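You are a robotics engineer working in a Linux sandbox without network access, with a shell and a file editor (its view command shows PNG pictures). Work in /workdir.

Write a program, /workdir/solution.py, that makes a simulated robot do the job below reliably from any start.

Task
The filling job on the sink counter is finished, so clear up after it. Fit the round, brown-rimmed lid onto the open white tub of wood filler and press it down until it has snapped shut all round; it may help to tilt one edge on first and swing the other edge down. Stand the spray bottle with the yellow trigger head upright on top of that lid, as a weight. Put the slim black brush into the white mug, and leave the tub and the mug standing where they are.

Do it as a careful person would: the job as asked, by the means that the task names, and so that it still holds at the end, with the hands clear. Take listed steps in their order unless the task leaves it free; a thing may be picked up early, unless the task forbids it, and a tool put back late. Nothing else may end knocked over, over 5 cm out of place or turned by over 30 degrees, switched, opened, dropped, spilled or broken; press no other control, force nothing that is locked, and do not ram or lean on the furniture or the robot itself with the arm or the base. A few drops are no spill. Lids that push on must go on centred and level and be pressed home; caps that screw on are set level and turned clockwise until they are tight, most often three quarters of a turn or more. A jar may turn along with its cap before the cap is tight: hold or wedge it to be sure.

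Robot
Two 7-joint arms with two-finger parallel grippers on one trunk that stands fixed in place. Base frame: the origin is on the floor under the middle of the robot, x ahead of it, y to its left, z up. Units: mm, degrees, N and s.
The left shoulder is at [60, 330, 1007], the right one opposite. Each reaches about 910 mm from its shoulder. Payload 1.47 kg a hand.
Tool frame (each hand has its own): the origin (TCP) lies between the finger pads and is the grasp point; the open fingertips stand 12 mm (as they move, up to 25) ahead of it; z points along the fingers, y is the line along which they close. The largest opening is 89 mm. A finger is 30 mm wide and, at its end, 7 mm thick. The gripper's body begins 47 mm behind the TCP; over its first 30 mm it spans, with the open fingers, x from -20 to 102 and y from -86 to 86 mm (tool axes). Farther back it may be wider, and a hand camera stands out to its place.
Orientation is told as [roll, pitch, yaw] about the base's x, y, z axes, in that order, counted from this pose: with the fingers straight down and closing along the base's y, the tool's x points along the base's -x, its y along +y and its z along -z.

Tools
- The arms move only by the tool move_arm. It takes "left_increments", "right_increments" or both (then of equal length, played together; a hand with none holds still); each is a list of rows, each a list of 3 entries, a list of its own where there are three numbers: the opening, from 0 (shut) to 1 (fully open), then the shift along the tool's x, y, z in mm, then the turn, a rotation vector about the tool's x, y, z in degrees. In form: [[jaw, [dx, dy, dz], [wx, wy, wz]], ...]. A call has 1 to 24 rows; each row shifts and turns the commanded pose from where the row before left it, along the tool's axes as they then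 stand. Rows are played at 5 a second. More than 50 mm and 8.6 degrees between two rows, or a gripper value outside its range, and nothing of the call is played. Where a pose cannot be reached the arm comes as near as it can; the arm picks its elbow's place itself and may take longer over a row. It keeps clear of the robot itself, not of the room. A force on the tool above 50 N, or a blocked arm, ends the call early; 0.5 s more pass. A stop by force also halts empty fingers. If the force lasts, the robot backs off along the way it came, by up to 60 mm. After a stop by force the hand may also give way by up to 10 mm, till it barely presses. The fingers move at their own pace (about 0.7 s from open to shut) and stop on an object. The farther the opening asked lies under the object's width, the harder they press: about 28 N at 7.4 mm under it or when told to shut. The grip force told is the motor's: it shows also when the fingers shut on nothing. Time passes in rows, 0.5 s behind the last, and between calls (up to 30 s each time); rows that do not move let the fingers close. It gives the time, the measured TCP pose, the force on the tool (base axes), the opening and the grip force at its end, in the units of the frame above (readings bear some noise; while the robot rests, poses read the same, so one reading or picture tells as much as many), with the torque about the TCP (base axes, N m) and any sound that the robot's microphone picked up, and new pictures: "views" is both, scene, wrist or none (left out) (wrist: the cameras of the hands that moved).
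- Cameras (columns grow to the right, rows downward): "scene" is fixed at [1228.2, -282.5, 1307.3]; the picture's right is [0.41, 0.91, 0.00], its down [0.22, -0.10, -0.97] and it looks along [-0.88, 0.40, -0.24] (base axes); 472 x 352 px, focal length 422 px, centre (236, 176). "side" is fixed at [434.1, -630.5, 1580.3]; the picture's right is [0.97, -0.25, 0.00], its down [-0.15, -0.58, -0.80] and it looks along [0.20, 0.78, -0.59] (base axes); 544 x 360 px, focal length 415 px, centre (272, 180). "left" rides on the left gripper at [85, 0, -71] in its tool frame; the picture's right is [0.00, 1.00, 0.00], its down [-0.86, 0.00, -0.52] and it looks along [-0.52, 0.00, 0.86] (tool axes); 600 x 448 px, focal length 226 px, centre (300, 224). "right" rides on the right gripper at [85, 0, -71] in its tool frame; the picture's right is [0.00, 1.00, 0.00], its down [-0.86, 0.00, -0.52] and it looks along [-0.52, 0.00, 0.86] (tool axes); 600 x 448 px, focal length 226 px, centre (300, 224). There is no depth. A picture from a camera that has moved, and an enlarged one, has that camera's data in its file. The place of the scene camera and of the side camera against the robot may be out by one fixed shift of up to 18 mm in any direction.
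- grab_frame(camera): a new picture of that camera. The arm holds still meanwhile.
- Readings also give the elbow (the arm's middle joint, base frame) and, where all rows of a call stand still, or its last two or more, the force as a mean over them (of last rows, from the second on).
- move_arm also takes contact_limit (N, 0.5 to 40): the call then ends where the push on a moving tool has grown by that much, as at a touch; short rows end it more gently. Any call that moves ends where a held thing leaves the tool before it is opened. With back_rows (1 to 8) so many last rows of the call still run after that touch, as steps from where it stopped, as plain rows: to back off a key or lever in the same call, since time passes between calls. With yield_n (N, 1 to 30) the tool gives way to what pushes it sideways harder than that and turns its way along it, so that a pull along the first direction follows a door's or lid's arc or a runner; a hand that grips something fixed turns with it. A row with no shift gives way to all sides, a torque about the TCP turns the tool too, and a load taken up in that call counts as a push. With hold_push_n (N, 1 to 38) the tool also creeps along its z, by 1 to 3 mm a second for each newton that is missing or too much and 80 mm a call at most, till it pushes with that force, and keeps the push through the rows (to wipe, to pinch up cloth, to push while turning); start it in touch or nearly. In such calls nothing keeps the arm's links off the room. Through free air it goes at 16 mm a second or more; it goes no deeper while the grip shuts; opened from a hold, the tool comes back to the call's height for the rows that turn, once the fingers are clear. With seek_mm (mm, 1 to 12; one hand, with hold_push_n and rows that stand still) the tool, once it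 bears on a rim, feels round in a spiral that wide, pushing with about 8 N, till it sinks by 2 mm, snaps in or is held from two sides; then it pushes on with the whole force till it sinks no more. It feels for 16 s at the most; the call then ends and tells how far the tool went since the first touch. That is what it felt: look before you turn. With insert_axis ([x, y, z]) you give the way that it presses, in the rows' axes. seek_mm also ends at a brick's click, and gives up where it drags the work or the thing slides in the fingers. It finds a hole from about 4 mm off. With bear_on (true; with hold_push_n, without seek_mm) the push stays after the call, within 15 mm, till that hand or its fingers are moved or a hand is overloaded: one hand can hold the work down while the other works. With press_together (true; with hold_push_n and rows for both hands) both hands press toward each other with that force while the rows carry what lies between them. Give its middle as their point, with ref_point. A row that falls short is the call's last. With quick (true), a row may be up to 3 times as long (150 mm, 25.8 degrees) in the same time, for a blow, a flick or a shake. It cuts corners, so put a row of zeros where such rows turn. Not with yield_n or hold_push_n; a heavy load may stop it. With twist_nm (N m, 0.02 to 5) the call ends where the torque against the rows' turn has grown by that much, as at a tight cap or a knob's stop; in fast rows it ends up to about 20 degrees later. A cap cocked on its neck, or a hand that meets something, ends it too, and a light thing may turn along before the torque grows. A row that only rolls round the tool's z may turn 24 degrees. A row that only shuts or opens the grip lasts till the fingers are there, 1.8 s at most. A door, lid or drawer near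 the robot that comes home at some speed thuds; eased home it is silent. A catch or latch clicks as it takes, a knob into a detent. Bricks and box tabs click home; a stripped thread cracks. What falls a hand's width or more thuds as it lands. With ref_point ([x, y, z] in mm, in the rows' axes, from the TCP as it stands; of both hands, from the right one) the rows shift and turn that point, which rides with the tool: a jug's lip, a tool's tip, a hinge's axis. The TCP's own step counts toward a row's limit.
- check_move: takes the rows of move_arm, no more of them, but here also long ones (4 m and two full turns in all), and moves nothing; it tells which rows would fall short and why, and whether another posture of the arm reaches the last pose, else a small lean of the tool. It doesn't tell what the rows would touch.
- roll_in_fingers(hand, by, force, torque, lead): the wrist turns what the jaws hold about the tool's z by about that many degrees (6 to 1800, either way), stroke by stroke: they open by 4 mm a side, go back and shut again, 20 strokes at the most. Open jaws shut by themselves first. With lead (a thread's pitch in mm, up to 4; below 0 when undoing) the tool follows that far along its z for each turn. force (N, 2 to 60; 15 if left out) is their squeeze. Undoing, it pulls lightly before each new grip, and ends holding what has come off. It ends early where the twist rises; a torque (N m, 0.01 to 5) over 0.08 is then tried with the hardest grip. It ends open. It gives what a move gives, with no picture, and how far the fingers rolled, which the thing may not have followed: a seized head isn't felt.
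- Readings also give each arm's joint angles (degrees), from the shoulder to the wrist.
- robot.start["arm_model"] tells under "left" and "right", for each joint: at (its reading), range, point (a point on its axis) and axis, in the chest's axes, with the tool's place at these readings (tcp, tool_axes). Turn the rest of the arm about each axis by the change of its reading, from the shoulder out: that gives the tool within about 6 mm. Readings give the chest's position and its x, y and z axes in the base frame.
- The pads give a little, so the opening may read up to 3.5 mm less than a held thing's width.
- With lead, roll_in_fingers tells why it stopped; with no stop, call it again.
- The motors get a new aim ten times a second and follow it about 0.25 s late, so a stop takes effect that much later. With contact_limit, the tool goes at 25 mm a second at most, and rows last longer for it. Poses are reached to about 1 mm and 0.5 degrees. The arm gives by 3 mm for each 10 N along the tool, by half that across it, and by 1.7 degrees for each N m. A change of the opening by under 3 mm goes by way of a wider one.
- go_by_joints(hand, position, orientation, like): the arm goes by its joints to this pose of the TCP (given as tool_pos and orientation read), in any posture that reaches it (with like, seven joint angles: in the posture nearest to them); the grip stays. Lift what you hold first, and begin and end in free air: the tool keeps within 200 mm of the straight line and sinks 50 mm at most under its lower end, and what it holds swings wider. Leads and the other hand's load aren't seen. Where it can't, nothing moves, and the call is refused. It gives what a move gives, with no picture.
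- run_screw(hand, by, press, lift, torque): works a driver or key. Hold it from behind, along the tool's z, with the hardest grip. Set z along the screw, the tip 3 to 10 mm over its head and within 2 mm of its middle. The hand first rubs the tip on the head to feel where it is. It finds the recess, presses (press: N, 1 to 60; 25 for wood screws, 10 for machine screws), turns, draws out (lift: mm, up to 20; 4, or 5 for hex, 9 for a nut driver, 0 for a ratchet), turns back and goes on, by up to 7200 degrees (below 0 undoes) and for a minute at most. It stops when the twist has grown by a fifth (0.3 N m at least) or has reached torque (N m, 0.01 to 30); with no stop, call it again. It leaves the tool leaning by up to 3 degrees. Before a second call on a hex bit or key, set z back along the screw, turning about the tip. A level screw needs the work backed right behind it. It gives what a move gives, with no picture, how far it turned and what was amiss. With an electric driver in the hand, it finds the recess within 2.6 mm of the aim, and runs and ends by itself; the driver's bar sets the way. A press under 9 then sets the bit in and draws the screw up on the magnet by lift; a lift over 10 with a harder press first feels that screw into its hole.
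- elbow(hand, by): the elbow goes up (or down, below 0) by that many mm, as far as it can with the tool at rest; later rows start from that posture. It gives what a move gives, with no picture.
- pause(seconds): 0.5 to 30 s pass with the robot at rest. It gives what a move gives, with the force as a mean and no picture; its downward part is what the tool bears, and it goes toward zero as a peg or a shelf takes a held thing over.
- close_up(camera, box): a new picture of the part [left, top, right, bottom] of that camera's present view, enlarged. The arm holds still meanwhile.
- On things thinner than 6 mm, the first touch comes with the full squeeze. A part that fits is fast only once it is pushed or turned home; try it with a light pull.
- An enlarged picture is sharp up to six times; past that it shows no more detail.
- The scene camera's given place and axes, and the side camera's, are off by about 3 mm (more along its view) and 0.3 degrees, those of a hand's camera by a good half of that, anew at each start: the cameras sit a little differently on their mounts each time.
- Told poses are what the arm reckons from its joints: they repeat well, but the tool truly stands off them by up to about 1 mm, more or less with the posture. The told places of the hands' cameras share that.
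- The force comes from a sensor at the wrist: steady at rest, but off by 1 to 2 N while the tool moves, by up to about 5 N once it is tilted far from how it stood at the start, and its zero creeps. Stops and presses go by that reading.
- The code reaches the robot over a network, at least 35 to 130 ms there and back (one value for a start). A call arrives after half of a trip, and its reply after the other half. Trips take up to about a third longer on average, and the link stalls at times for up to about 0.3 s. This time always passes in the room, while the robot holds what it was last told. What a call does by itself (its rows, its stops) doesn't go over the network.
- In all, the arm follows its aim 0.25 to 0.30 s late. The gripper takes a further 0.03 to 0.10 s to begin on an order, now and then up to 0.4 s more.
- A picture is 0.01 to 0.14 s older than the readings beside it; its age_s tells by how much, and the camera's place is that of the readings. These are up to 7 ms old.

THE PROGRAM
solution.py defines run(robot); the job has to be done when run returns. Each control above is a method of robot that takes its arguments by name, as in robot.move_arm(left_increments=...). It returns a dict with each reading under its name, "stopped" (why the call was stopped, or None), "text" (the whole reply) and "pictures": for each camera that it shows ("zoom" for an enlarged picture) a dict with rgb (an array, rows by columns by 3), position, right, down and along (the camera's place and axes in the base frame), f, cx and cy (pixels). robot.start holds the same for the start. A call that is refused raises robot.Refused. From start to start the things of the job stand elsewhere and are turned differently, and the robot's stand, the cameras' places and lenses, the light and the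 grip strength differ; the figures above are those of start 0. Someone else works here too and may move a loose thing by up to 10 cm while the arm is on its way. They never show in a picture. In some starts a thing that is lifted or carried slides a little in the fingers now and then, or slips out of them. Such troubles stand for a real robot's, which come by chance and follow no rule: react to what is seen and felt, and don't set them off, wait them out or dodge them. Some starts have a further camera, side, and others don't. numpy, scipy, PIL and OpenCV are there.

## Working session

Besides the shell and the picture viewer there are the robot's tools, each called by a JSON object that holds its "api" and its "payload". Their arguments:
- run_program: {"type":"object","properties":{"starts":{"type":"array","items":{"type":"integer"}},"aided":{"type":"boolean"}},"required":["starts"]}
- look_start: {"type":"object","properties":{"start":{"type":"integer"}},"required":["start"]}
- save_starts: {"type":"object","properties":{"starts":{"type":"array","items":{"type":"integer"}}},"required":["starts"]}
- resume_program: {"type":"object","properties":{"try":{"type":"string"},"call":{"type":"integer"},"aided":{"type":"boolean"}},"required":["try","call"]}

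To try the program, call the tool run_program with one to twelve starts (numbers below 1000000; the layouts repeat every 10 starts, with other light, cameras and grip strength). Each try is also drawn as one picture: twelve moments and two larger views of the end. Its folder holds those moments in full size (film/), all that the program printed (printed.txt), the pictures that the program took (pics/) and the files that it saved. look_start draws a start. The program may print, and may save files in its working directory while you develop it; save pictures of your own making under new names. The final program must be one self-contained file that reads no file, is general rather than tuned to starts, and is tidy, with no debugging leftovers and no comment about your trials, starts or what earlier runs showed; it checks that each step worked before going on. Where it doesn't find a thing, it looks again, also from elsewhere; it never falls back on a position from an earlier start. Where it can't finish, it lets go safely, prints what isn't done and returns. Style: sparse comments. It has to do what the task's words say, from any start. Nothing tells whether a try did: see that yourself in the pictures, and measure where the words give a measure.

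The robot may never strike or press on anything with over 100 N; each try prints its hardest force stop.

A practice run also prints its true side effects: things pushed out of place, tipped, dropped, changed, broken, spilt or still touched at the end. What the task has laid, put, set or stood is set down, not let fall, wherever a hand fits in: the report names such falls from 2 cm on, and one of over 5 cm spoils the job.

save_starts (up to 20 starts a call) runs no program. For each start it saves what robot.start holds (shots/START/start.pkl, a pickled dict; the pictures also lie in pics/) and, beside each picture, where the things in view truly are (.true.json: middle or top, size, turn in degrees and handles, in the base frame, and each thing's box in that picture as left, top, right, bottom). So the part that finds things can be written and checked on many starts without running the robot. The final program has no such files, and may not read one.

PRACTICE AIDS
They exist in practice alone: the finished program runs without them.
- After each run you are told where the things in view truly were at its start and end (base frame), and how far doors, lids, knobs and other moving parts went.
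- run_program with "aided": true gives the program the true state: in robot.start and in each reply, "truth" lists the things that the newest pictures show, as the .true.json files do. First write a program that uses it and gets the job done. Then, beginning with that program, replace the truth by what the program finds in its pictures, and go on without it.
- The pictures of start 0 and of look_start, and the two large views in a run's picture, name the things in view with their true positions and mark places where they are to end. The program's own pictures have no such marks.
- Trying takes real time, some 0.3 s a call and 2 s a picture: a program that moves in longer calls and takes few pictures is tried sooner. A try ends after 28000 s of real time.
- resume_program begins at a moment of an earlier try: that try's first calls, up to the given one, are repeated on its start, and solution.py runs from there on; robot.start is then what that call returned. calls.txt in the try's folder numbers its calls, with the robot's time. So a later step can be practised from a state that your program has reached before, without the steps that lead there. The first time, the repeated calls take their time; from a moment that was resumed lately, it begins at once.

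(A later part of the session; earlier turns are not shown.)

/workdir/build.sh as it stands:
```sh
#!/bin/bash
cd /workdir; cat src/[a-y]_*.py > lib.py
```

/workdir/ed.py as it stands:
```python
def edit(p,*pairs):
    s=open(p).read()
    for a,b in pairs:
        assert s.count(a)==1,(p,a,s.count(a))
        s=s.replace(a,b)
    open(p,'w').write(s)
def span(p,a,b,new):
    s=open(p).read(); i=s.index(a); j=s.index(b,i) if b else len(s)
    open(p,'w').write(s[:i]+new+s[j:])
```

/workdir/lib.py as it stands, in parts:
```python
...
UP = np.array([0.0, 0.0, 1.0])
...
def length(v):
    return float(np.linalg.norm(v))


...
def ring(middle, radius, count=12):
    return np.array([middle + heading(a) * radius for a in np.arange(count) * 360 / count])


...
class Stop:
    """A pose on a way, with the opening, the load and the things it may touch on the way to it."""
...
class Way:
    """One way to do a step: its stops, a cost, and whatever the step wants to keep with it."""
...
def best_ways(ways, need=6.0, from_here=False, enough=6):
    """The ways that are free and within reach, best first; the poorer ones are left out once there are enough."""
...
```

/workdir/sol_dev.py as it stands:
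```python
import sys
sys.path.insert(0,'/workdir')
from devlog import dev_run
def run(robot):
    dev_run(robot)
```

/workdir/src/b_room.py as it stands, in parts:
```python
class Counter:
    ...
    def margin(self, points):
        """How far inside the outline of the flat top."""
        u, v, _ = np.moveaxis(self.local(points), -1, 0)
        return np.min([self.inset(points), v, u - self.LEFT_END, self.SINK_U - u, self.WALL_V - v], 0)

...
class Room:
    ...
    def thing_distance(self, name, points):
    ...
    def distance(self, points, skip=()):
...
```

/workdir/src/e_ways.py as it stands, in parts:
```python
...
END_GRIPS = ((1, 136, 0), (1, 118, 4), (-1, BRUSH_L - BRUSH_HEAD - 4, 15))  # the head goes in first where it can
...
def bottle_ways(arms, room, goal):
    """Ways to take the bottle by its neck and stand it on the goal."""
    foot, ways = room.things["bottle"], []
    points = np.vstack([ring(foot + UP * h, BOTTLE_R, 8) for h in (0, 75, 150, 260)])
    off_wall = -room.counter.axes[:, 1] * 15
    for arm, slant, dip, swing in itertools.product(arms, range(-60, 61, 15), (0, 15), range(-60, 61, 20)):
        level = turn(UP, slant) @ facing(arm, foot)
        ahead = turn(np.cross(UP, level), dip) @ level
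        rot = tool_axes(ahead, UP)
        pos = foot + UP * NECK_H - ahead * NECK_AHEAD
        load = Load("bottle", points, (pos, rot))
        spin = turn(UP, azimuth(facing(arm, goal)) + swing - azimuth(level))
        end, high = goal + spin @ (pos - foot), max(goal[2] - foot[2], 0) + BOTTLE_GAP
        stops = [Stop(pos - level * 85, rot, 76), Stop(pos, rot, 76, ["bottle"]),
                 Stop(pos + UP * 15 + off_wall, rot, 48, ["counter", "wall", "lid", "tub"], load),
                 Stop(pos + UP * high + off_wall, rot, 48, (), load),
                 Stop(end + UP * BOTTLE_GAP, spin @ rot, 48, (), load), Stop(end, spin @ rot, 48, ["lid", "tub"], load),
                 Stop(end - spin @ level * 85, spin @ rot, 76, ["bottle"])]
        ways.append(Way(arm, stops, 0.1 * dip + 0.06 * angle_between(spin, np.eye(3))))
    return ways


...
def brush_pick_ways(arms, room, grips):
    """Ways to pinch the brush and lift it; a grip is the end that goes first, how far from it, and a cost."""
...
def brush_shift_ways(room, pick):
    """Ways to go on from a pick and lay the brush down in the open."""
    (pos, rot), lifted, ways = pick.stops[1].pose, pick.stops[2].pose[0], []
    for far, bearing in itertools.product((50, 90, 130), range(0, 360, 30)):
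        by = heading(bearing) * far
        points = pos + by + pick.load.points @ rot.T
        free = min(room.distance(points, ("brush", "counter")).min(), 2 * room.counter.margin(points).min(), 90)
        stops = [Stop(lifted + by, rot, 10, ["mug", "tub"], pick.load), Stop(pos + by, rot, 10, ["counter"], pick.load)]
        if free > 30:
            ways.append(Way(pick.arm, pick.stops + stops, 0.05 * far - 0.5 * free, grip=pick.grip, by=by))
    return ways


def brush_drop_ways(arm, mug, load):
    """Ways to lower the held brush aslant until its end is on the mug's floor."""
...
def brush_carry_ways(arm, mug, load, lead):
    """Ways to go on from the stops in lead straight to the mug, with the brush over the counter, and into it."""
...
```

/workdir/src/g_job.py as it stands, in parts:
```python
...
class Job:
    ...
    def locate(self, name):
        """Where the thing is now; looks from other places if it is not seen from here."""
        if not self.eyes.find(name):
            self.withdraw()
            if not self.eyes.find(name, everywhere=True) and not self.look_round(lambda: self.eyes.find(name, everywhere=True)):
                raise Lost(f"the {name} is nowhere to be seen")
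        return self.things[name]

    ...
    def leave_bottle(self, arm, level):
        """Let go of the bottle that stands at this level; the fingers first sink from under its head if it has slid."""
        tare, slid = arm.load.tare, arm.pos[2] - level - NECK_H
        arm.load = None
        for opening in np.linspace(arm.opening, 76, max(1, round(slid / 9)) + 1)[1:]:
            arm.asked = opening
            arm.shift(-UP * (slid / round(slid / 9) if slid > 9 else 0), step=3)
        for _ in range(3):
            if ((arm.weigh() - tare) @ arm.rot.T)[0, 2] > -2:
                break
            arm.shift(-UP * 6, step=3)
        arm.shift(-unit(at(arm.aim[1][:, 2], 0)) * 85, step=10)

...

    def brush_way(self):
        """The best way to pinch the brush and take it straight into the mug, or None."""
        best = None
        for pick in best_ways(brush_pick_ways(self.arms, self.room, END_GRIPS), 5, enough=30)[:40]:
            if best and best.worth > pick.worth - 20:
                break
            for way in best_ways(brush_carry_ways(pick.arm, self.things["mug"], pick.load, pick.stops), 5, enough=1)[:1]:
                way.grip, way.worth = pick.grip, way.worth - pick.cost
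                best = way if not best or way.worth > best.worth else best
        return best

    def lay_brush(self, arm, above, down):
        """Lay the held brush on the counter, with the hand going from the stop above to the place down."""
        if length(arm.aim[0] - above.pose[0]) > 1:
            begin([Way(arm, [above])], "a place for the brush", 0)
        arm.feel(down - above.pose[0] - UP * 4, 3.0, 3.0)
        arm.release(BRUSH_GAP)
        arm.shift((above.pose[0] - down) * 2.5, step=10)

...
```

```bash
cd /workdir && ./build.sh && python -c "import lib" && pgrep -af t_plan; cat /tmp/b.txt | cut -c1-90; cat /tmp/c.txt | cut -c1-110
```

```text
0   ('left', 50, 55, 'head', 64) 5s
0 bottle [-209.  476.] ('left', 47, 55, 'head', 59) 5s
0 tub [-31. 355.] ('left', 55, 56, 'head', 79) 5s
0 bottle [-217.  469.] ('left', 46, 55, 'head', 59) 5s
0 bottle [-225.  473.] ('left', 42, 55, 'head', 59) 5s
0 tub [-20. 337.] ('left', 53, 56, 'head', 79) 5s
0 bottle [-264.  522.] ('left', 48, 55, 'head', 66) 6s
0 bottle [-229.  476.] ('left', 42, 55, 'head', 60) 6s
0 tub [-62. 286.] ('left', 52, 55, 'head', 64) 6s
0 bottle [-287.  507.] ('right', 47, 55, 'head', 122) 6s
1   ('right', 46, 55, 'head', 118) 6s
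1 bottle [-173.  524.] ('left', 51, 55, 'head', 55) 5s
1 tub [ 14. 425.] ('right', 48, 55, 'head', 118) 5s
1 bottle [-207.  509.] ('left', 52, 55, 'head', 56) 6s
1 bottle [-186.  489.] ('left', 54, 51, 'head', 53) 6s
1 tub [-35. 340.] ('right', 51, 55, 'head', 118) 6s
1 bottle [-204.  502.] ('left', 52, 55, 'head', 55) 6s
1 bottle [-210.  510.] ('left', 53, 55, 'head', 56) 6s
1 tub [-22. 350.] ('right', 49, 55, 'head', 118) 6s
1 bottle [-217.  526.] ('left', 52, 55, 'head', 57) 6s
2   ('left', 51, 55, 'head', 61) 6s
2 bottle [-270.  495.] ('left', 50, 50, 'head', 59) 6s
2 tub [  5. 308.] ('left', 50, 55, 'head', 61) 5s
2 bottle [-169.  472.] FAIL 5s
2 bottle [-180.  504.] ('left', 54, 53, 'head', 55) 6s
2 tub [-51. 291.] ('left', 53, 55, 'head', 61) 6s
2 bottle [-182.  516.] ('left', 56, 55, 'head', 57) 6s
2 bottle [-179.  519.] ('left', 56, 55, 'head', 57) 5s
2 tub [  3. 303.] ('left', 50, 55, 'head', 61) 5s
2 bottle [-180.  494.] ('left', 53, 45, 'head', 55) 6s
3   ('right', 42, 44, 'head', 120) 5s
3 bottle [-195.  506.] ('right', 42, 55, 'head', 115) 5s
3 tub [ -5. 318.] ('right', 48, 44, 'head', 120) 11s
3 bottle [-166.  483.] ('right', 44, 47, 'head', 128) 6s
3 bottle [-172.  476.] FAIL 5s
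3 tub [-24. 281.] ('right', 43, 44, 'head', 120) 6s
3 bottle [-177.  502.] ('right', 44, 55, 'head', 129) 6s
3 bottle [-196.  520.] ('right', 43, 55, 'head', 115) 6s
3 tub [-29. 279.] ('right', 43, 44, 'head', 120) 5s
3 bottle [-158.  496.] ('right', 49, 55, 'head', 127) 5s
4   ('right', 51, 56, 'head', 46) 6s
0   (105, [('right', 52), ('left', 65), ('right', 66)]) 7s
0 tub [-31. 355.] (105, [('right', 52), ('left', 64), ('left', 64)]) 7s
0 lid [ 27. 325.] (49, [('right', 52), ('left', 65), ('right', 66)]) 7s
0 tub [-20. 337.] (105, [('right', 52), ('left', 65), ('right', 67)]) 7s
0 lid [ 27. 325.] (58, [('right', 52), ('left', 65), ('right', 66)]) 7s
0 tub [-62. 286.] (105, [('right', 52), ('left', 65), ('right', 68)]) 7s
0 lid [ 27. 325.] (45, [('right', 52), ('left', 65), ('right', 66)]) 7s
1   (56, [('right', 52), ('left', 65), ('right', 67)]) 7s
1 tub [-35. 340.] (56, [('right', 52), ('left', 65), ('right', 68)]) 7s
1 lid [ 29. 327.] (102, [('right', 52), ('left', 63), ('right', 67)]) 7s
1 tub [-35. 366.] (56, [('right', 52), ('left', 65), ('right', 67)]) 7s
1 lid [ 29. 327.] (118, [('right', 52), ('left', 65), ('right', 67)]) 7s
1 tub [-63. 309.] (56, [('right', 52), ('left', 65), ('right', 71)]) 6s
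1 lid [ 29. 327.] (103, [('right', 52), ('left', 65), ('right', 67)]) 7s
2   (80, [('right', 52), ('left', 65), ('right', 68)]) 7s
2 tub [-33. 369.] (80, [('right', 52), ('left', 60), ('right', 66)]) 7s
2 lid [ 19. 347.] (53, [('right', 52), ('left', 57), ('right', 68)]) 7s
2 tub [  4. 297.] (80, [('right', 52), ('left', 65), ('right', 71)]) 8s
2 lid [ 19. 347.] (47, [('right', 52), ('left', 65), ('right', 68)]) 7s
2 tub [-42. 310.] (80, [('right', 52), ('left', 65), ('right', 72)]) 7s
2 lid [ 19. 347.] (41, [('right', 52), ('left', 53), ('right', 68)]) 7s
3   (50, [('right', 53), ('left', 65), ('right', 71)]) 6s
3 tub [-60. 260.] (50, [('right', 53), ('left', 65), ('right', 75)]) 7s
3 lid [ 28. 288.] (42, [('right', 53), ('left', 57), ('right', 71)]) 6s
3 tub [-44. 265.] (50, [('right', 53), ('left', 65), ('right', 74)]) 6s
3 lid [ 28. 288.] (60, [('right', 53), ('left', 60), ('right', 71)]) 7s
3 tub [-22. 295.] (50, [('right', 53), ('left', 65), ('right', 72)]) 8s
3 lid [ 28. 288.] (44, [('right', 53), ('left', 65), ('right', 71)]) 8s
4   (153, [('right', 52), ('right', 52), ('right', 74)]) 17s
4 tub [  2. 284.] (124, [('right', 52), ('left', 52), ('right', 75)]) 18s
4 lid [ 33. 326.] (125, [('right', 52), ('right', 52), ('right', 75)]) 16s
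4 tub [-22. 275.] (103, [('right', 51), ('left', 44), ('right', 75)]) 27s
4 lid [ 33. 326.] (63, [('right', 52), ('right', 49), ('right', 75)]) 10s
```

```bash
cd /workdir && python - <<'E'
from ed import *
edit('src/e_ways.py',
('''    off_wall = -room.counter.axes[:, 1] * 15
''','''    aside = max(ring(np.zeros(3), 15), key=lambda by: room.distance(points + by + UP * 15, ("bottle", "counter")).min()
                - 0.05 * length(foot + by - goal))
'''),
('Stop(pos + UP * 15 + off_wall, rot, 48, ["counter", "wall", "lid", "tub"], load)','Stop(pos + UP * 15 + aside, rot, 48, ["counter", "wall", "lid", "tub", "mug", "brush"], load)'),
('Stop(pos + UP * high + off_wall,','Stop(pos + UP * high + aside,'),
('''        free = min(room.distance(points, ("brush", "counter")).min(), 2 * room.counter.margin(points).min(), 90)
''','''        free = min(room.distance(points, ("brush", "counter")).min(), 2 * room.counter.margin(points).min(), 90)
        onward = room.thing_distance("tub", np.linspace(points.mean(0), room.things["mug"], 9)).min()
'''),
('0.05 * far - 0.5 * free,','0.05 * far - 0.5 * (free + min(onward, 60)),'),
)
span('src/g_job.py','    def brush_way(self):','    def lay_brush(','''    def brush_way(self, straight=True):
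        """The best way to pinch the brush among those that let it go into the mug, or None."""
        mug, best, worth = self.things["mug"], None, -np.inf
        for pick in best_ways(brush_pick_ways(self.arms, self.room, END_GRIPS), 5, enough=30)[:40]:
            if worth > pick.worth - 20:
                break
            ways = brush_carry_ways(pick.arm, mug, pick.load, pick.stops) if straight else brush_drop_ways(pick.arm, mug, pick.load)
            for way in best_ways(ways, 5, enough=1)[:1]:
                if way.worth - pick.cost > worth:
                    best, worth = Way(pick.arm, way.stops if straight else pick.stops, grip=pick.grip), way.worth - pick.cost
        return best

''')
edit('src/g_job.py',('''        for _ in range(3):
            self.locate("brush")
            way = self.brush_way()
''','''        for straight in (True, True, False):
            self.locate("brush")
            way = self.brush_way(straight)
'''))
E
./build.sh; export OMP_NUM_THREADS=1; (timeout 400 python t_plan.py bottle 6 3 5 10 > /tmp/a.txt 2>&1 &  timeout 400 python t_plan.py bottle 10 0 0 5 > /tmp/b.txt 2>&1; wait); wc -l /tmp/[ab].txt; grep -h "FAIL\|^[0-9]   \|Error" /tmp/b.txt /tmp/a.txt; cp sol_dev.py solution.py
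```

```text
  30 /tmp/a.txt
  50 /tmp/b.txt
  80 total
0   ('left', 51, 55, 'head', 64) 4s
1   ('right', 46, 55, 'head', 118) 4s
2   ('left', 51, 55, 'head', 61) 3s
3   ('right', 41, 55, 'head', 120) 3s
4   ('right', 51, 56, 'head', 46) 3s
5   ('left', 47, 55, 'head', 60) 6s
6   ('left', 55, 55, 'head', 59) 4s
7   ('left', 47, 55, 'head', 61) 4s
8   ('right', 48, 55, 'head', 117) 5s
9   ('right', 49, 54, 'head', 75) 3s
```

{"api": "run_program", "payload": {"starts": [2,41,43,44,45,48], "aided": true}}

```text
start 2: the program ran to its end; ended at 324 s after 400 calls; force stops 0; side effects: none; picture: runs/036_start2/film.png
truly, at the start (base frame, mm): wood filler tub middle [664.0, -128.0, 990.0], turned 20.0 degrees; spray bottle of green cleaner middle [611.0, 188.0, 1064.0], turned -45.0 degrees; lid middle [529.0, -232.0, 950.0], turned -45.0 degrees; black detail brush middle [567.0, 45.0, 949.0], turned 87.0 degrees; enamel mug middle [716.0, 5.0, 985.0], turned -45.0 degrees; spray trigger middle [590.0, 209.0, 1196.0], turned to -0.0 degrees (shut 0.0, open 18.0); spray head middle [606.0, 194.0, 1100.0], turned -45.0 degrees
truly, at the end (base frame, mm): 
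truly, parts that move: spray trigger turns from 0 (shut) to 18 (open) degrees: -0 at the start, -0 to -0 on the way, -0 at the end; swing spout turns from -35 (shut) to 70 (open) degrees: 0 at the start, 0 to 0 on the way, 0 at the end; hot tap turns from 0 (shut) to 85 (open) degrees: 0 at the start, 0 to 0 on the way, 0 at the end
102s #97 the lid has swung down in the fingers
115s #101 the lid slipped out of the fingers
130s #135 the fingertips did not meet the lid
146s #162 the fingertips did not meet the lid
160s #180 the fingertips did not meet the lid
174s #205 the fingertips did not meet the lid
187s #227 the fingertips did not meet the lid
202s #250 the fingertips did not meet the lid
219s #277 the fingertips did not meet the lid
248s #314 the brush slipped out of the fingers
324s #400 Not done: shutting the tub.
324s #400 Not done: standing the bottle on the lid.
end 324s 400 calls

start 41: the program ran to its end; ended at 328 s after 346 calls; force stops 0; side effects: none; picture: runs/036_start41/film.png
truly, at the start (base frame, mm): wood filler tub middle [685.0, -174.0, 990.0], turned -143.0 degrees; spray bottle of green cleaner middle [617.0, 182.0, 1064.0], turned -45.0 degrees; lid middle [535.0, -238.0, 950.0], turned -45.0 degrees; black detail brush middle [571.0, -26.0, 949.0], turned 65.0 degrees; enamel mug middle [723.0, -1.0, 985.0], turned -45.0 degrees; spray trigger middle [597.0, 202.0, 1196.0], turned to -0.0 degrees (shut 0.0, open 18.0); spray head middle [612.0, 187.0, 1100.0], turned -45.0 degrees
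truly, at the end (base frame, mm): wood filler tub middle [684.0, -173.0, 990.0], turned -143.0 degrees; spray bottle of green cleaner middle [685.0, -174.0, 1157.0], turned -37.0 degrees; lid middle [684.0, -173.0, 1033.0], turned -47.0 degrees; black detail brush middle [739.0, 16.0, 1013.0], turned 178.0 degrees; enamel mug middle [721.0, -1.0, 985.0], turned -45.0 degrees; spray trigger middle [662.0, -156.0, 1289.0], turned to -0.0 degrees (shut 0.0, open 18.0); spray head middle [679.0, -169.0, 1193.0], turned -37.0 degrees
truly, parts that move: spray trigger turns from 0 (shut) to 18 (open) degrees: -0 at the start, -0 to -0 on the way, -0 at the end; swing spout turns from -35 (shut) to 70 (open) degrees: 0 at the start, 0 to 0 on the way, 0 at the end; hot tap turns from 0 (shut) to 85 (open) degrees: 0 at the start, 0 to 0 on the way, 0 at the end; cold tap turns from 0 (shut) to 85 (open) degrees: 0 at the start, 0 to 0 on the way, 0 at the end
272s #275 the brush did not come between the fingers
end 326s 346 calls

start 43: the program ran to its end; ended at 325 s after 302 calls; force stops 0; side effects: none; picture: runs/036_start43/film.png
truly, at the start (base frame, mm): wood filler tub middle [624.0, -172.0, 990.0], turned 120.0 degrees; spray bottle of green cleaner middle [572.0, 175.0, 1064.0], turned -45.0 degrees; lid middle [490.0, -245.0, 950.0], turned -45.0 degrees; black detail brush middle [549.0, 35.0, 949.0], turned -92.0 degrees; enamel mug middle [740.0, -36.0, 985.0], turned 87.0 degrees; spray trigger middle [552.0, 195.0, 1196.0], turned to -0.0 degrees (shut 0.0, open 18.0); spray head middle [567.0, 180.0, 1100.0], turned -45.0 degrees
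truly, at the end (base frame, mm): wood filler tub middle [623.0, -171.0, 990.0], turned 120.0 degrees; spray bottle of green cleaner middle [627.0, -172.0, 1157.0], turned -45.0 degrees; lid middle [623.0, -171.0, 1033.0], turned -45.0 degrees; black detail brush middle [756.0, -26.0, 1014.0], turned -125.0 degrees; enamel mug middle [740.0, -36.0, 985.0], turned 87.0 degrees; spray trigger middle [606.0, -152.0, 1289.0], turned to -0.0 degrees (shut 0.0, open 18.0); spray head middle [621.0, -167.0, 1193.0], turned -45.0 degrees
truly, parts that move: spray trigger turns from 0 (shut) to 18 (open) degrees: -0 at the start, -0 to -0 on the way, -0 at the end; swing spout turns from -35 (shut) to 70 (open) degrees: 0 at the start, 0 to 0 on the way, 0 at the end; hot tap turns from 0 (shut) to 85 (open) degrees: 0 at the start, 0 to 0 on the way, 0 at the end; cold tap turns from 0 (shut) to 85 (open) degrees: 0 at the start, 0 to 0 on the way, 0 at the end
end 322s 302 calls

start 44: the program ran to its end; ended at 310 s after 324 calls; force stops 0; side effects: none; picture: runs/036_start44/film.png
truly, at the start (base frame, mm): wood filler tub middle [420.0, -569.0, 990.0], turned -90.0 degrees; spray bottle of green cleaner middle [615.0, -320.0, 1064.0], turned -90.0 degrees; lid middle [260.0, -559.0, 950.0], turned -90.0 degrees; black detail brush middle [438.0, -374.0, 949.0], turned 101.0 degrees; enamel mug middle [560.0, -524.0, 985.0], turned -90.0 degrees; spray trigger middle [615.0, -291.0, 1196.0], turned to -0.0 degrees (shut 0.0, open 18.0); spray head middle [615.0, -313.0, 1100.0], turned -90.0 degrees
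truly, at the end (base frame, mm): wood filler tub middle [420.0, -567.0, 990.0], turned -90.0 degrees; spray bottle of green cleaner middle [420.0, -564.0, 1158.0], turned -94.0 degrees; lid middle [420.0, -567.0, 1034.0], turned -115.0 degrees; black detail brush middle [566.0, -537.0, 1014.0], turned 89.0 degrees; enamel mug middle [560.0, -522.0, 985.0], turned -90.0 degrees; spray trigger middle [422.0, -535.0, 1290.0], turned to -0.0 degrees (shut 0.0, open 18.0); spray head middle [420.0, -556.0, 1195.0], turned -94.0 degrees
truly, parts that move: spray trigger turns from 0 (shut) to 18 (open) degrees: -0 at the start, -0 to -0 on the way, -0 at the end; swing spout turns from -35 (shut) to 70 (open) degrees: 0 at the start, 0 to 0 on the way, 0 at the end; hot tap turns from 0 (shut) to 85 (open) degrees: 0 at the start, 0 to 0 on the way, 0 at the end; cold tap turns from 0 (shut) to 85 (open) degrees: 0 at the start, 0 to 0 on the way, 0 at the end
end 308s 324 calls

start 45: the program ran to its end; ended at 345 s after 326 calls; force stops 0; side effects: none; picture: runs/036_start45/film.png
truly, at the start (base frame, mm): wood filler tub middle [662.0, -138.0, 990.0], turned -45.0 degrees; spray bottle of green cleaner middle [624.0, 175.0, 1064.0], turned -45.0 degrees; lid middle [542.0, -244.0, 950.0], turned -45.0 degrees; black detail brush middle [548.0, 50.0, 949.0], turned -175.0 degrees; enamel mug middle [768.0, -23.0, 985.0], turned 89.0 degrees; spray trigger middle [604.0, 195.0, 1196.0], turned to -0.0 degrees (shut 0.0, open 18.0); spray head middle [619.0, 180.0, 1100.0], turned -45.0 degrees
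truly, at the end (base frame, mm): wood filler tub middle [661.0, -137.0, 990.0], turned -45.0 degrees; spray bottle of green cleaner middle [663.0, -137.0, 1157.0], turned -57.0 degrees; lid middle [661.0, -137.0, 1033.0], turned -44.0 degrees; black detail brush middle [795.0, -48.0, 1012.0], turned 149.0 degrees; enamel mug middle [768.0, -23.0, 985.0], turned 89.0 degrees; spray trigger middle [647.0, -113.0, 1289.0], turned to -0.0 degrees (shut 0.0, open 18.0); spray head middle [659.0, -131.0, 1193.0], turned -57.0 degrees
truly, parts that move: spray trigger turns from 0 (shut) to 18 (open) degrees: -0 at the start, -0 to -0 on the way, -0 at the end; swing spout turns from -35 (shut) to 70 (open) degrees: 0 at the start, 0 to 0 on the way, 0 at the end; hot tap turns from 0 (shut) to 85 (open) degrees: 0 at the start, 0 to 0 on the way, 0 at the end; cold tap turns from 0 (shut) to 85 (open) degrees: 0 at the start, 0 to 0 on the way, 0 at the end
end 342s 326 calls

start 48: the program ran to its end; ended at 324 s after 317 calls; force stops 0; side effects: none; picture: runs/036_start48/film.png
truly, at the start (base frame, mm): wood filler tub middle [628.0, -175.0, 990.0], turned -45.0 degrees; spray bottle of green cleaner middle [590.0, 138.0, 1064.0], turned -45.0 degrees; lid middle [508.0, -281.0, 950.0], turned -45.0 degrees; black detail brush middle [563.0, -109.0, 949.0], turned 43.0 degrees; enamel mug middle [695.0, -44.0, 985.0], turned -45.0 degrees; spray trigger middle [570.0, 159.0, 1196.0], turned to -0.0 degrees (shut 0.0, open 18.0); spray head middle [585.0, 143.0, 1100.0], turned -45.0 degrees
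truly, at the end (base frame, mm): wood filler tub middle [627.0, -174.0, 990.0], turned -45.0 degrees; spray bottle of green cleaner middle [627.0, -176.0, 1157.0], turned -34.0 degrees; lid middle [627.0, -174.0, 1033.0], turned -44.0 degrees; black detail brush middle [665.0, -17.0, 1015.0], turned -19.0 degrees; enamel mug middle [696.0, -44.0, 985.0], turned -45.0 degrees; spray trigger middle [603.0, -160.0, 1289.0], turned to -0.0 degrees (shut 0.0, open 18.0); spray head middle [621.0, -171.0, 1193.0], turned -34.0 degrees
truly, parts that move: spray trigger turns from 0 (shut) to 18 (open) degrees: -0 at the start, -0 to -0 on the way, -0 at the end; swing spout turns from -35 (shut) to 70 (open) degrees: 0 at the start, 0 to 0 on the way, 0 at the end; hot tap turns from 0 (shut) to 85 (open) degrees: 0 at the start, 0 to 0 on the way, 0 at the end; cold tap turns from 0 (shut) to 85 (open) degrees: 0 at the start, 0 to 0 on the way, 0 at the end
end 321s 317 calls
```

```bash
cd /workdir; sed -n 19,45p runs/036_start2/log.txt | cut -c1-230; echo ...; grep -n "" runs/036_start2/log.txt | tail -32 | cut -c1-200 | grep -v "None None" ; sed -n 90,106p runs/036_start2/calls.txt | tr '\n' ';'
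```

```text
  83s #71 L12 lid 16 [ 451.7 -216.9  945.2] moved 1 merit 1.47 ri62/73 le83/85 si69/69 err [-1.3  0.1 -0.1] 0.0s
  85s #77 L13 lid 16 [ 448.6 -217.7  945.2] moved 2 merit 1.80 ri77/83 le97/100 si86/87 err [-0.4 -0.7 -0.1] 0.1s
  91s #84 L14 lid 16 [ 447.5 -217.3  945.2] moved 1 merit 2.68 sc100/100 ri91/100 le97/100 si98/100 err [-1.5 -0.3 -0.1] 0.1s
  94s #89 L15 lid 16 [ 447.1 -217.   945.2] moved 2 merit 2.39 sc87/87 ri83/100 le79/79 si98/100 err [-1.9  0.  -0.1] 0.1s
  102s #97 L16 held_lid True [  -1.    -0.9   80.3   93.7  661.2 -127.3] sc15/72,90/100 ri28/68,38/66 le48/48,72/90 si88/93,89/100 rel err [-1.3 -0.4 -0.5] true rel [-46.  17. 154.] tilt 93
>> 102s #97 the lid has swung down in the fingers
    STOP 100 stopped in row 22 (right hand): the held thing left the tool; the commanded pose is now the measured one
>> 115s #101 the lid slipped out of the fingers
  118s #107 L17 lid 16 None None  0.0s
  118s #111 L18 lid 130 [ 512.8 -242.4  945.2] moved 69 merit 0.89 sc52/100 ri51/100 le53/100 si51/100 err [-1.2 -0.4 -0.1] tilt 180 0.3s
  118s #115 L19 lid 16 [ 512.3 -242.8  945.2] moved 1 merit 0.79 sc47/100 ri48/100 le53/100 si48/100 err [-1.7 -0.8 -0.1] tilt 180 0.1s
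  118s #119 L20 tub 16 [ 663.1 -128.5  945.2] moved 2 merit 2.53 sc91/100 ri94/100 le97/100 si90/100 err [-0.9 -0.5  0.2] 0.1s
  124s #124 L21 lid 16 [ 512.9 -243.1  945.2] moved 1 merit 0.54 ri38/83 le56/100 si39/83 err [-1.1 -1.1 -0.1] tilt 180 0.0s
  124s #128 L22 lid 130 [ 512.6 -243.   945.2] moved 0 merit 0.56 sc0/6 ri39/83 le54/100 si42/83 err [-1.4 -1.  -0.1] tilt 180 0.3s
  124s #132 L23 lid 16 [ 513.  -243.1  945.2] moved 0 merit 0.50 sc0/6 ri37/83 le53/100 si39/83 err [-1.  -1.1 -0.1] tilt 180 0.1s
>> 130s #135 the fingertips did not meet the lid
  134s #141 L24 lid 16 [ 512.2 -243.   945.2] moved 1 merit 0.79 sc47/100 ri48/100 le54/100 si48/100 err [-1.8 -1.  -0.1] tilt 180 0.1s
  134s #145 L25 tub 16 [ 663.  -128.6  945.2] moved 0 merit 2.55 sc91/100 ri96/100 le96/100 si90/100  0.1s
  140s #151 L26 lid 16 [ 513.  -243.3  945.2] moved 1 merit 0.38 sc1/100 ri35/83 le57/100 si40/83  0.1s
  140s #155 L27 lid 130 [ 512.9 -243.2  945.2] moved 1 merit 0.46 sc1/100 ri41/83 le56/100 si42/83  0.3s
  140s #159 L28 lid 16 [ 513.1 -243.2  945.2] moved 0 merit 0.37 sc1/100 ri37/83 le54/100 si40/83  0.1s
>> 146s #162 the fingertips did not meet the lid
  150s #168 L29 lid 16 [ 512.2 -242.9  945.2] moved 1 merit 0.65 sc16/32 ri48/100 le53/100 si45/100  0.1s
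  150s #172 L30 tub 16 [ 663.  -128.6  945.2] moved 0 merit 2.04 sc20/24 ri94/100 le96/100 si90/100  0.2s
  155s #177 L31 lid 16 [ 513.  -243.4  945.2] moved 1 merit 0.55 sc14/34 ri38/79 le54/100 si38/87  0.1s
>> 160s #180 the fingertips did not meet the lid
  162s #185 L32 lid 16 [ 512.2 -243.1  945.2] moved 1 merit 0.71 sc22/40 ri48/100 le56/100 si45/100  0.1s
...
66:  212s #270 L50 lid 130 [ 512.6 -242.8  945.2] moved 0 merit 0.49 sc0/48 ri38/83 le54/100 si43/83  0.4s
67:  212s #274 L51 lid 16 [ 513.  -243.   945.2] moved 0 merit 0.45 sc0/48 ri37/83 le55/100 si39/83  0.1s
68:>> 219s #277 the fingertips did not meet the lid
69:  222s #283 L52 mug 16 [705.   14.8 945.2] moved 0 merit 2.22 sc64/84 ri92/100 le93/100 si86/100  0.1s
70:  handle False -45.0
71:  222s #291 L54 brush 16 [559.2  42.9 949.9] moved 0 merit 1.93 sc73/100 ri87/100 le81/100 si69/100  0.4s
72:  232s #298 L55 brush 16 [559.3  42.7 949.9] moved 0 merit 2.03 sc76/100 ri100/100 le78/100 si68/100  0.4s
73:  235s #303 L56 brush 16 [559.7  42.9 949.9] moved 0 merit 1.92 sc52/58 ri100/100 le74/90 si68/95  0.4s
74:  239s #309 L57 brush 16 [559.6  42.4 949.9] moved 0 merit 1.48 sc21/21 ri100/100 le59/78 si46/68  0.4s
75:>> 239s #309 brush (1, 136, 30, -6, 1) right [ 0.1  0.1 -1.6]
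76:    STOP 313 stopped in row 9 (right hand): the held thing left the tool; the commanded pose is now the measured one
77:>> 248s #314 the brush slipped out of the fingers
78:  257s #323 L58 mug 16 [705.2  14.5 945.2] moved 0 merit 2.25 sc65/84 ri90/100 le94/100 si90/100  0.1s
79:  257s #327 L59 brush_in_mug False 0.66
80:  handle -40 -45.0
81:  257s #335 L61 brush 380 [546.8  17.6 949.9] moved 81 merit 2.75 sc97/100 ri100/100 le97/100 si100/100  12.6s
82:  257s #339 L62 brush 16 [546.4  17.4 949.9] moved 1 merit 1.92 sc85/100 ri91/100 le77/100 si58/100  0.4s
83:  279s #345 L63 brush 16 [546.5  17.9 949.9] moved 1 merit 2.11 sc79/87 ri94/100 le81/100 si73/100  0.5s
84:  282s #350 L64 brush 16 [546.7  18.2 949.9] moved 0 merit 1.71 sc33/39 ri81/95 le69/85 si78/90  0.4s
85:  286s #357 L65 brush 16 [546.7  17.7 949.9] moved 0 merit 1.42 sc26/26 ri73/97 le62/75 si60/73  0.4s
86:>> 286s #357 brush (1, 136, 15, 0, -1) right [ 0.3  0.4 -0.3]
87:  299s #366 L66 held_brush 1.17 6 None
88:  299s #370 L67 mug 16 [704.6  14.  945.2] moved 1 merit 1.54 sc65/84 ri0/14 le90/100 si83/100  0.1s
89:  304s #375 L68 held_brush 1.46 0 None
90:  304s #379 L69 mug 16 [705.6  13.5 945.2] moved 1 merit 1.61 sc69/82 ri3/8 le88/100 si86/100  0.1s
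91:>> 313s #382 in mug True [ 2.5  1.1 -1.3] 9.3
92:  313s #386 L70 mug 16 [703.   11.6 945.2] moved 3 merit 1.36 sc63/82 ri0/14 le88/100 si64/78  0.2s
93:  324s #396 L71 mug 16 [703.7  13.1 945.2] moved 2 merit 2.11 sc62/82 ri89/100 le88/100 si86/100  0.1s
94:  324s #400 L72 brush_in_mug True 2.23
95:>> 324s #400 Not done: shutting the tub.
96:>> 324s #400 Not done: standing the bottle on the lid.
97:>> 324s #400 Done: putting the brush into the mug.
90 95.0 s pause;91 96.1 s move_arm;92 97.5 s move_arm;93 102.1 s move_arm;94 102.1 s close_up;95 102.2 s close_up;96 102.3 s close_up;97 102.3 s close_up;98 106.8 s move_arm;99 109.4 s move_arm;100 114.2 s move_arm;101 115.4 s move_arm;102 116.9 s go_by_joints;103 118.4 s go_by_joints;104 118.5 s close_up;105 118.5 s close_up;106 118.6 s close_up;
```

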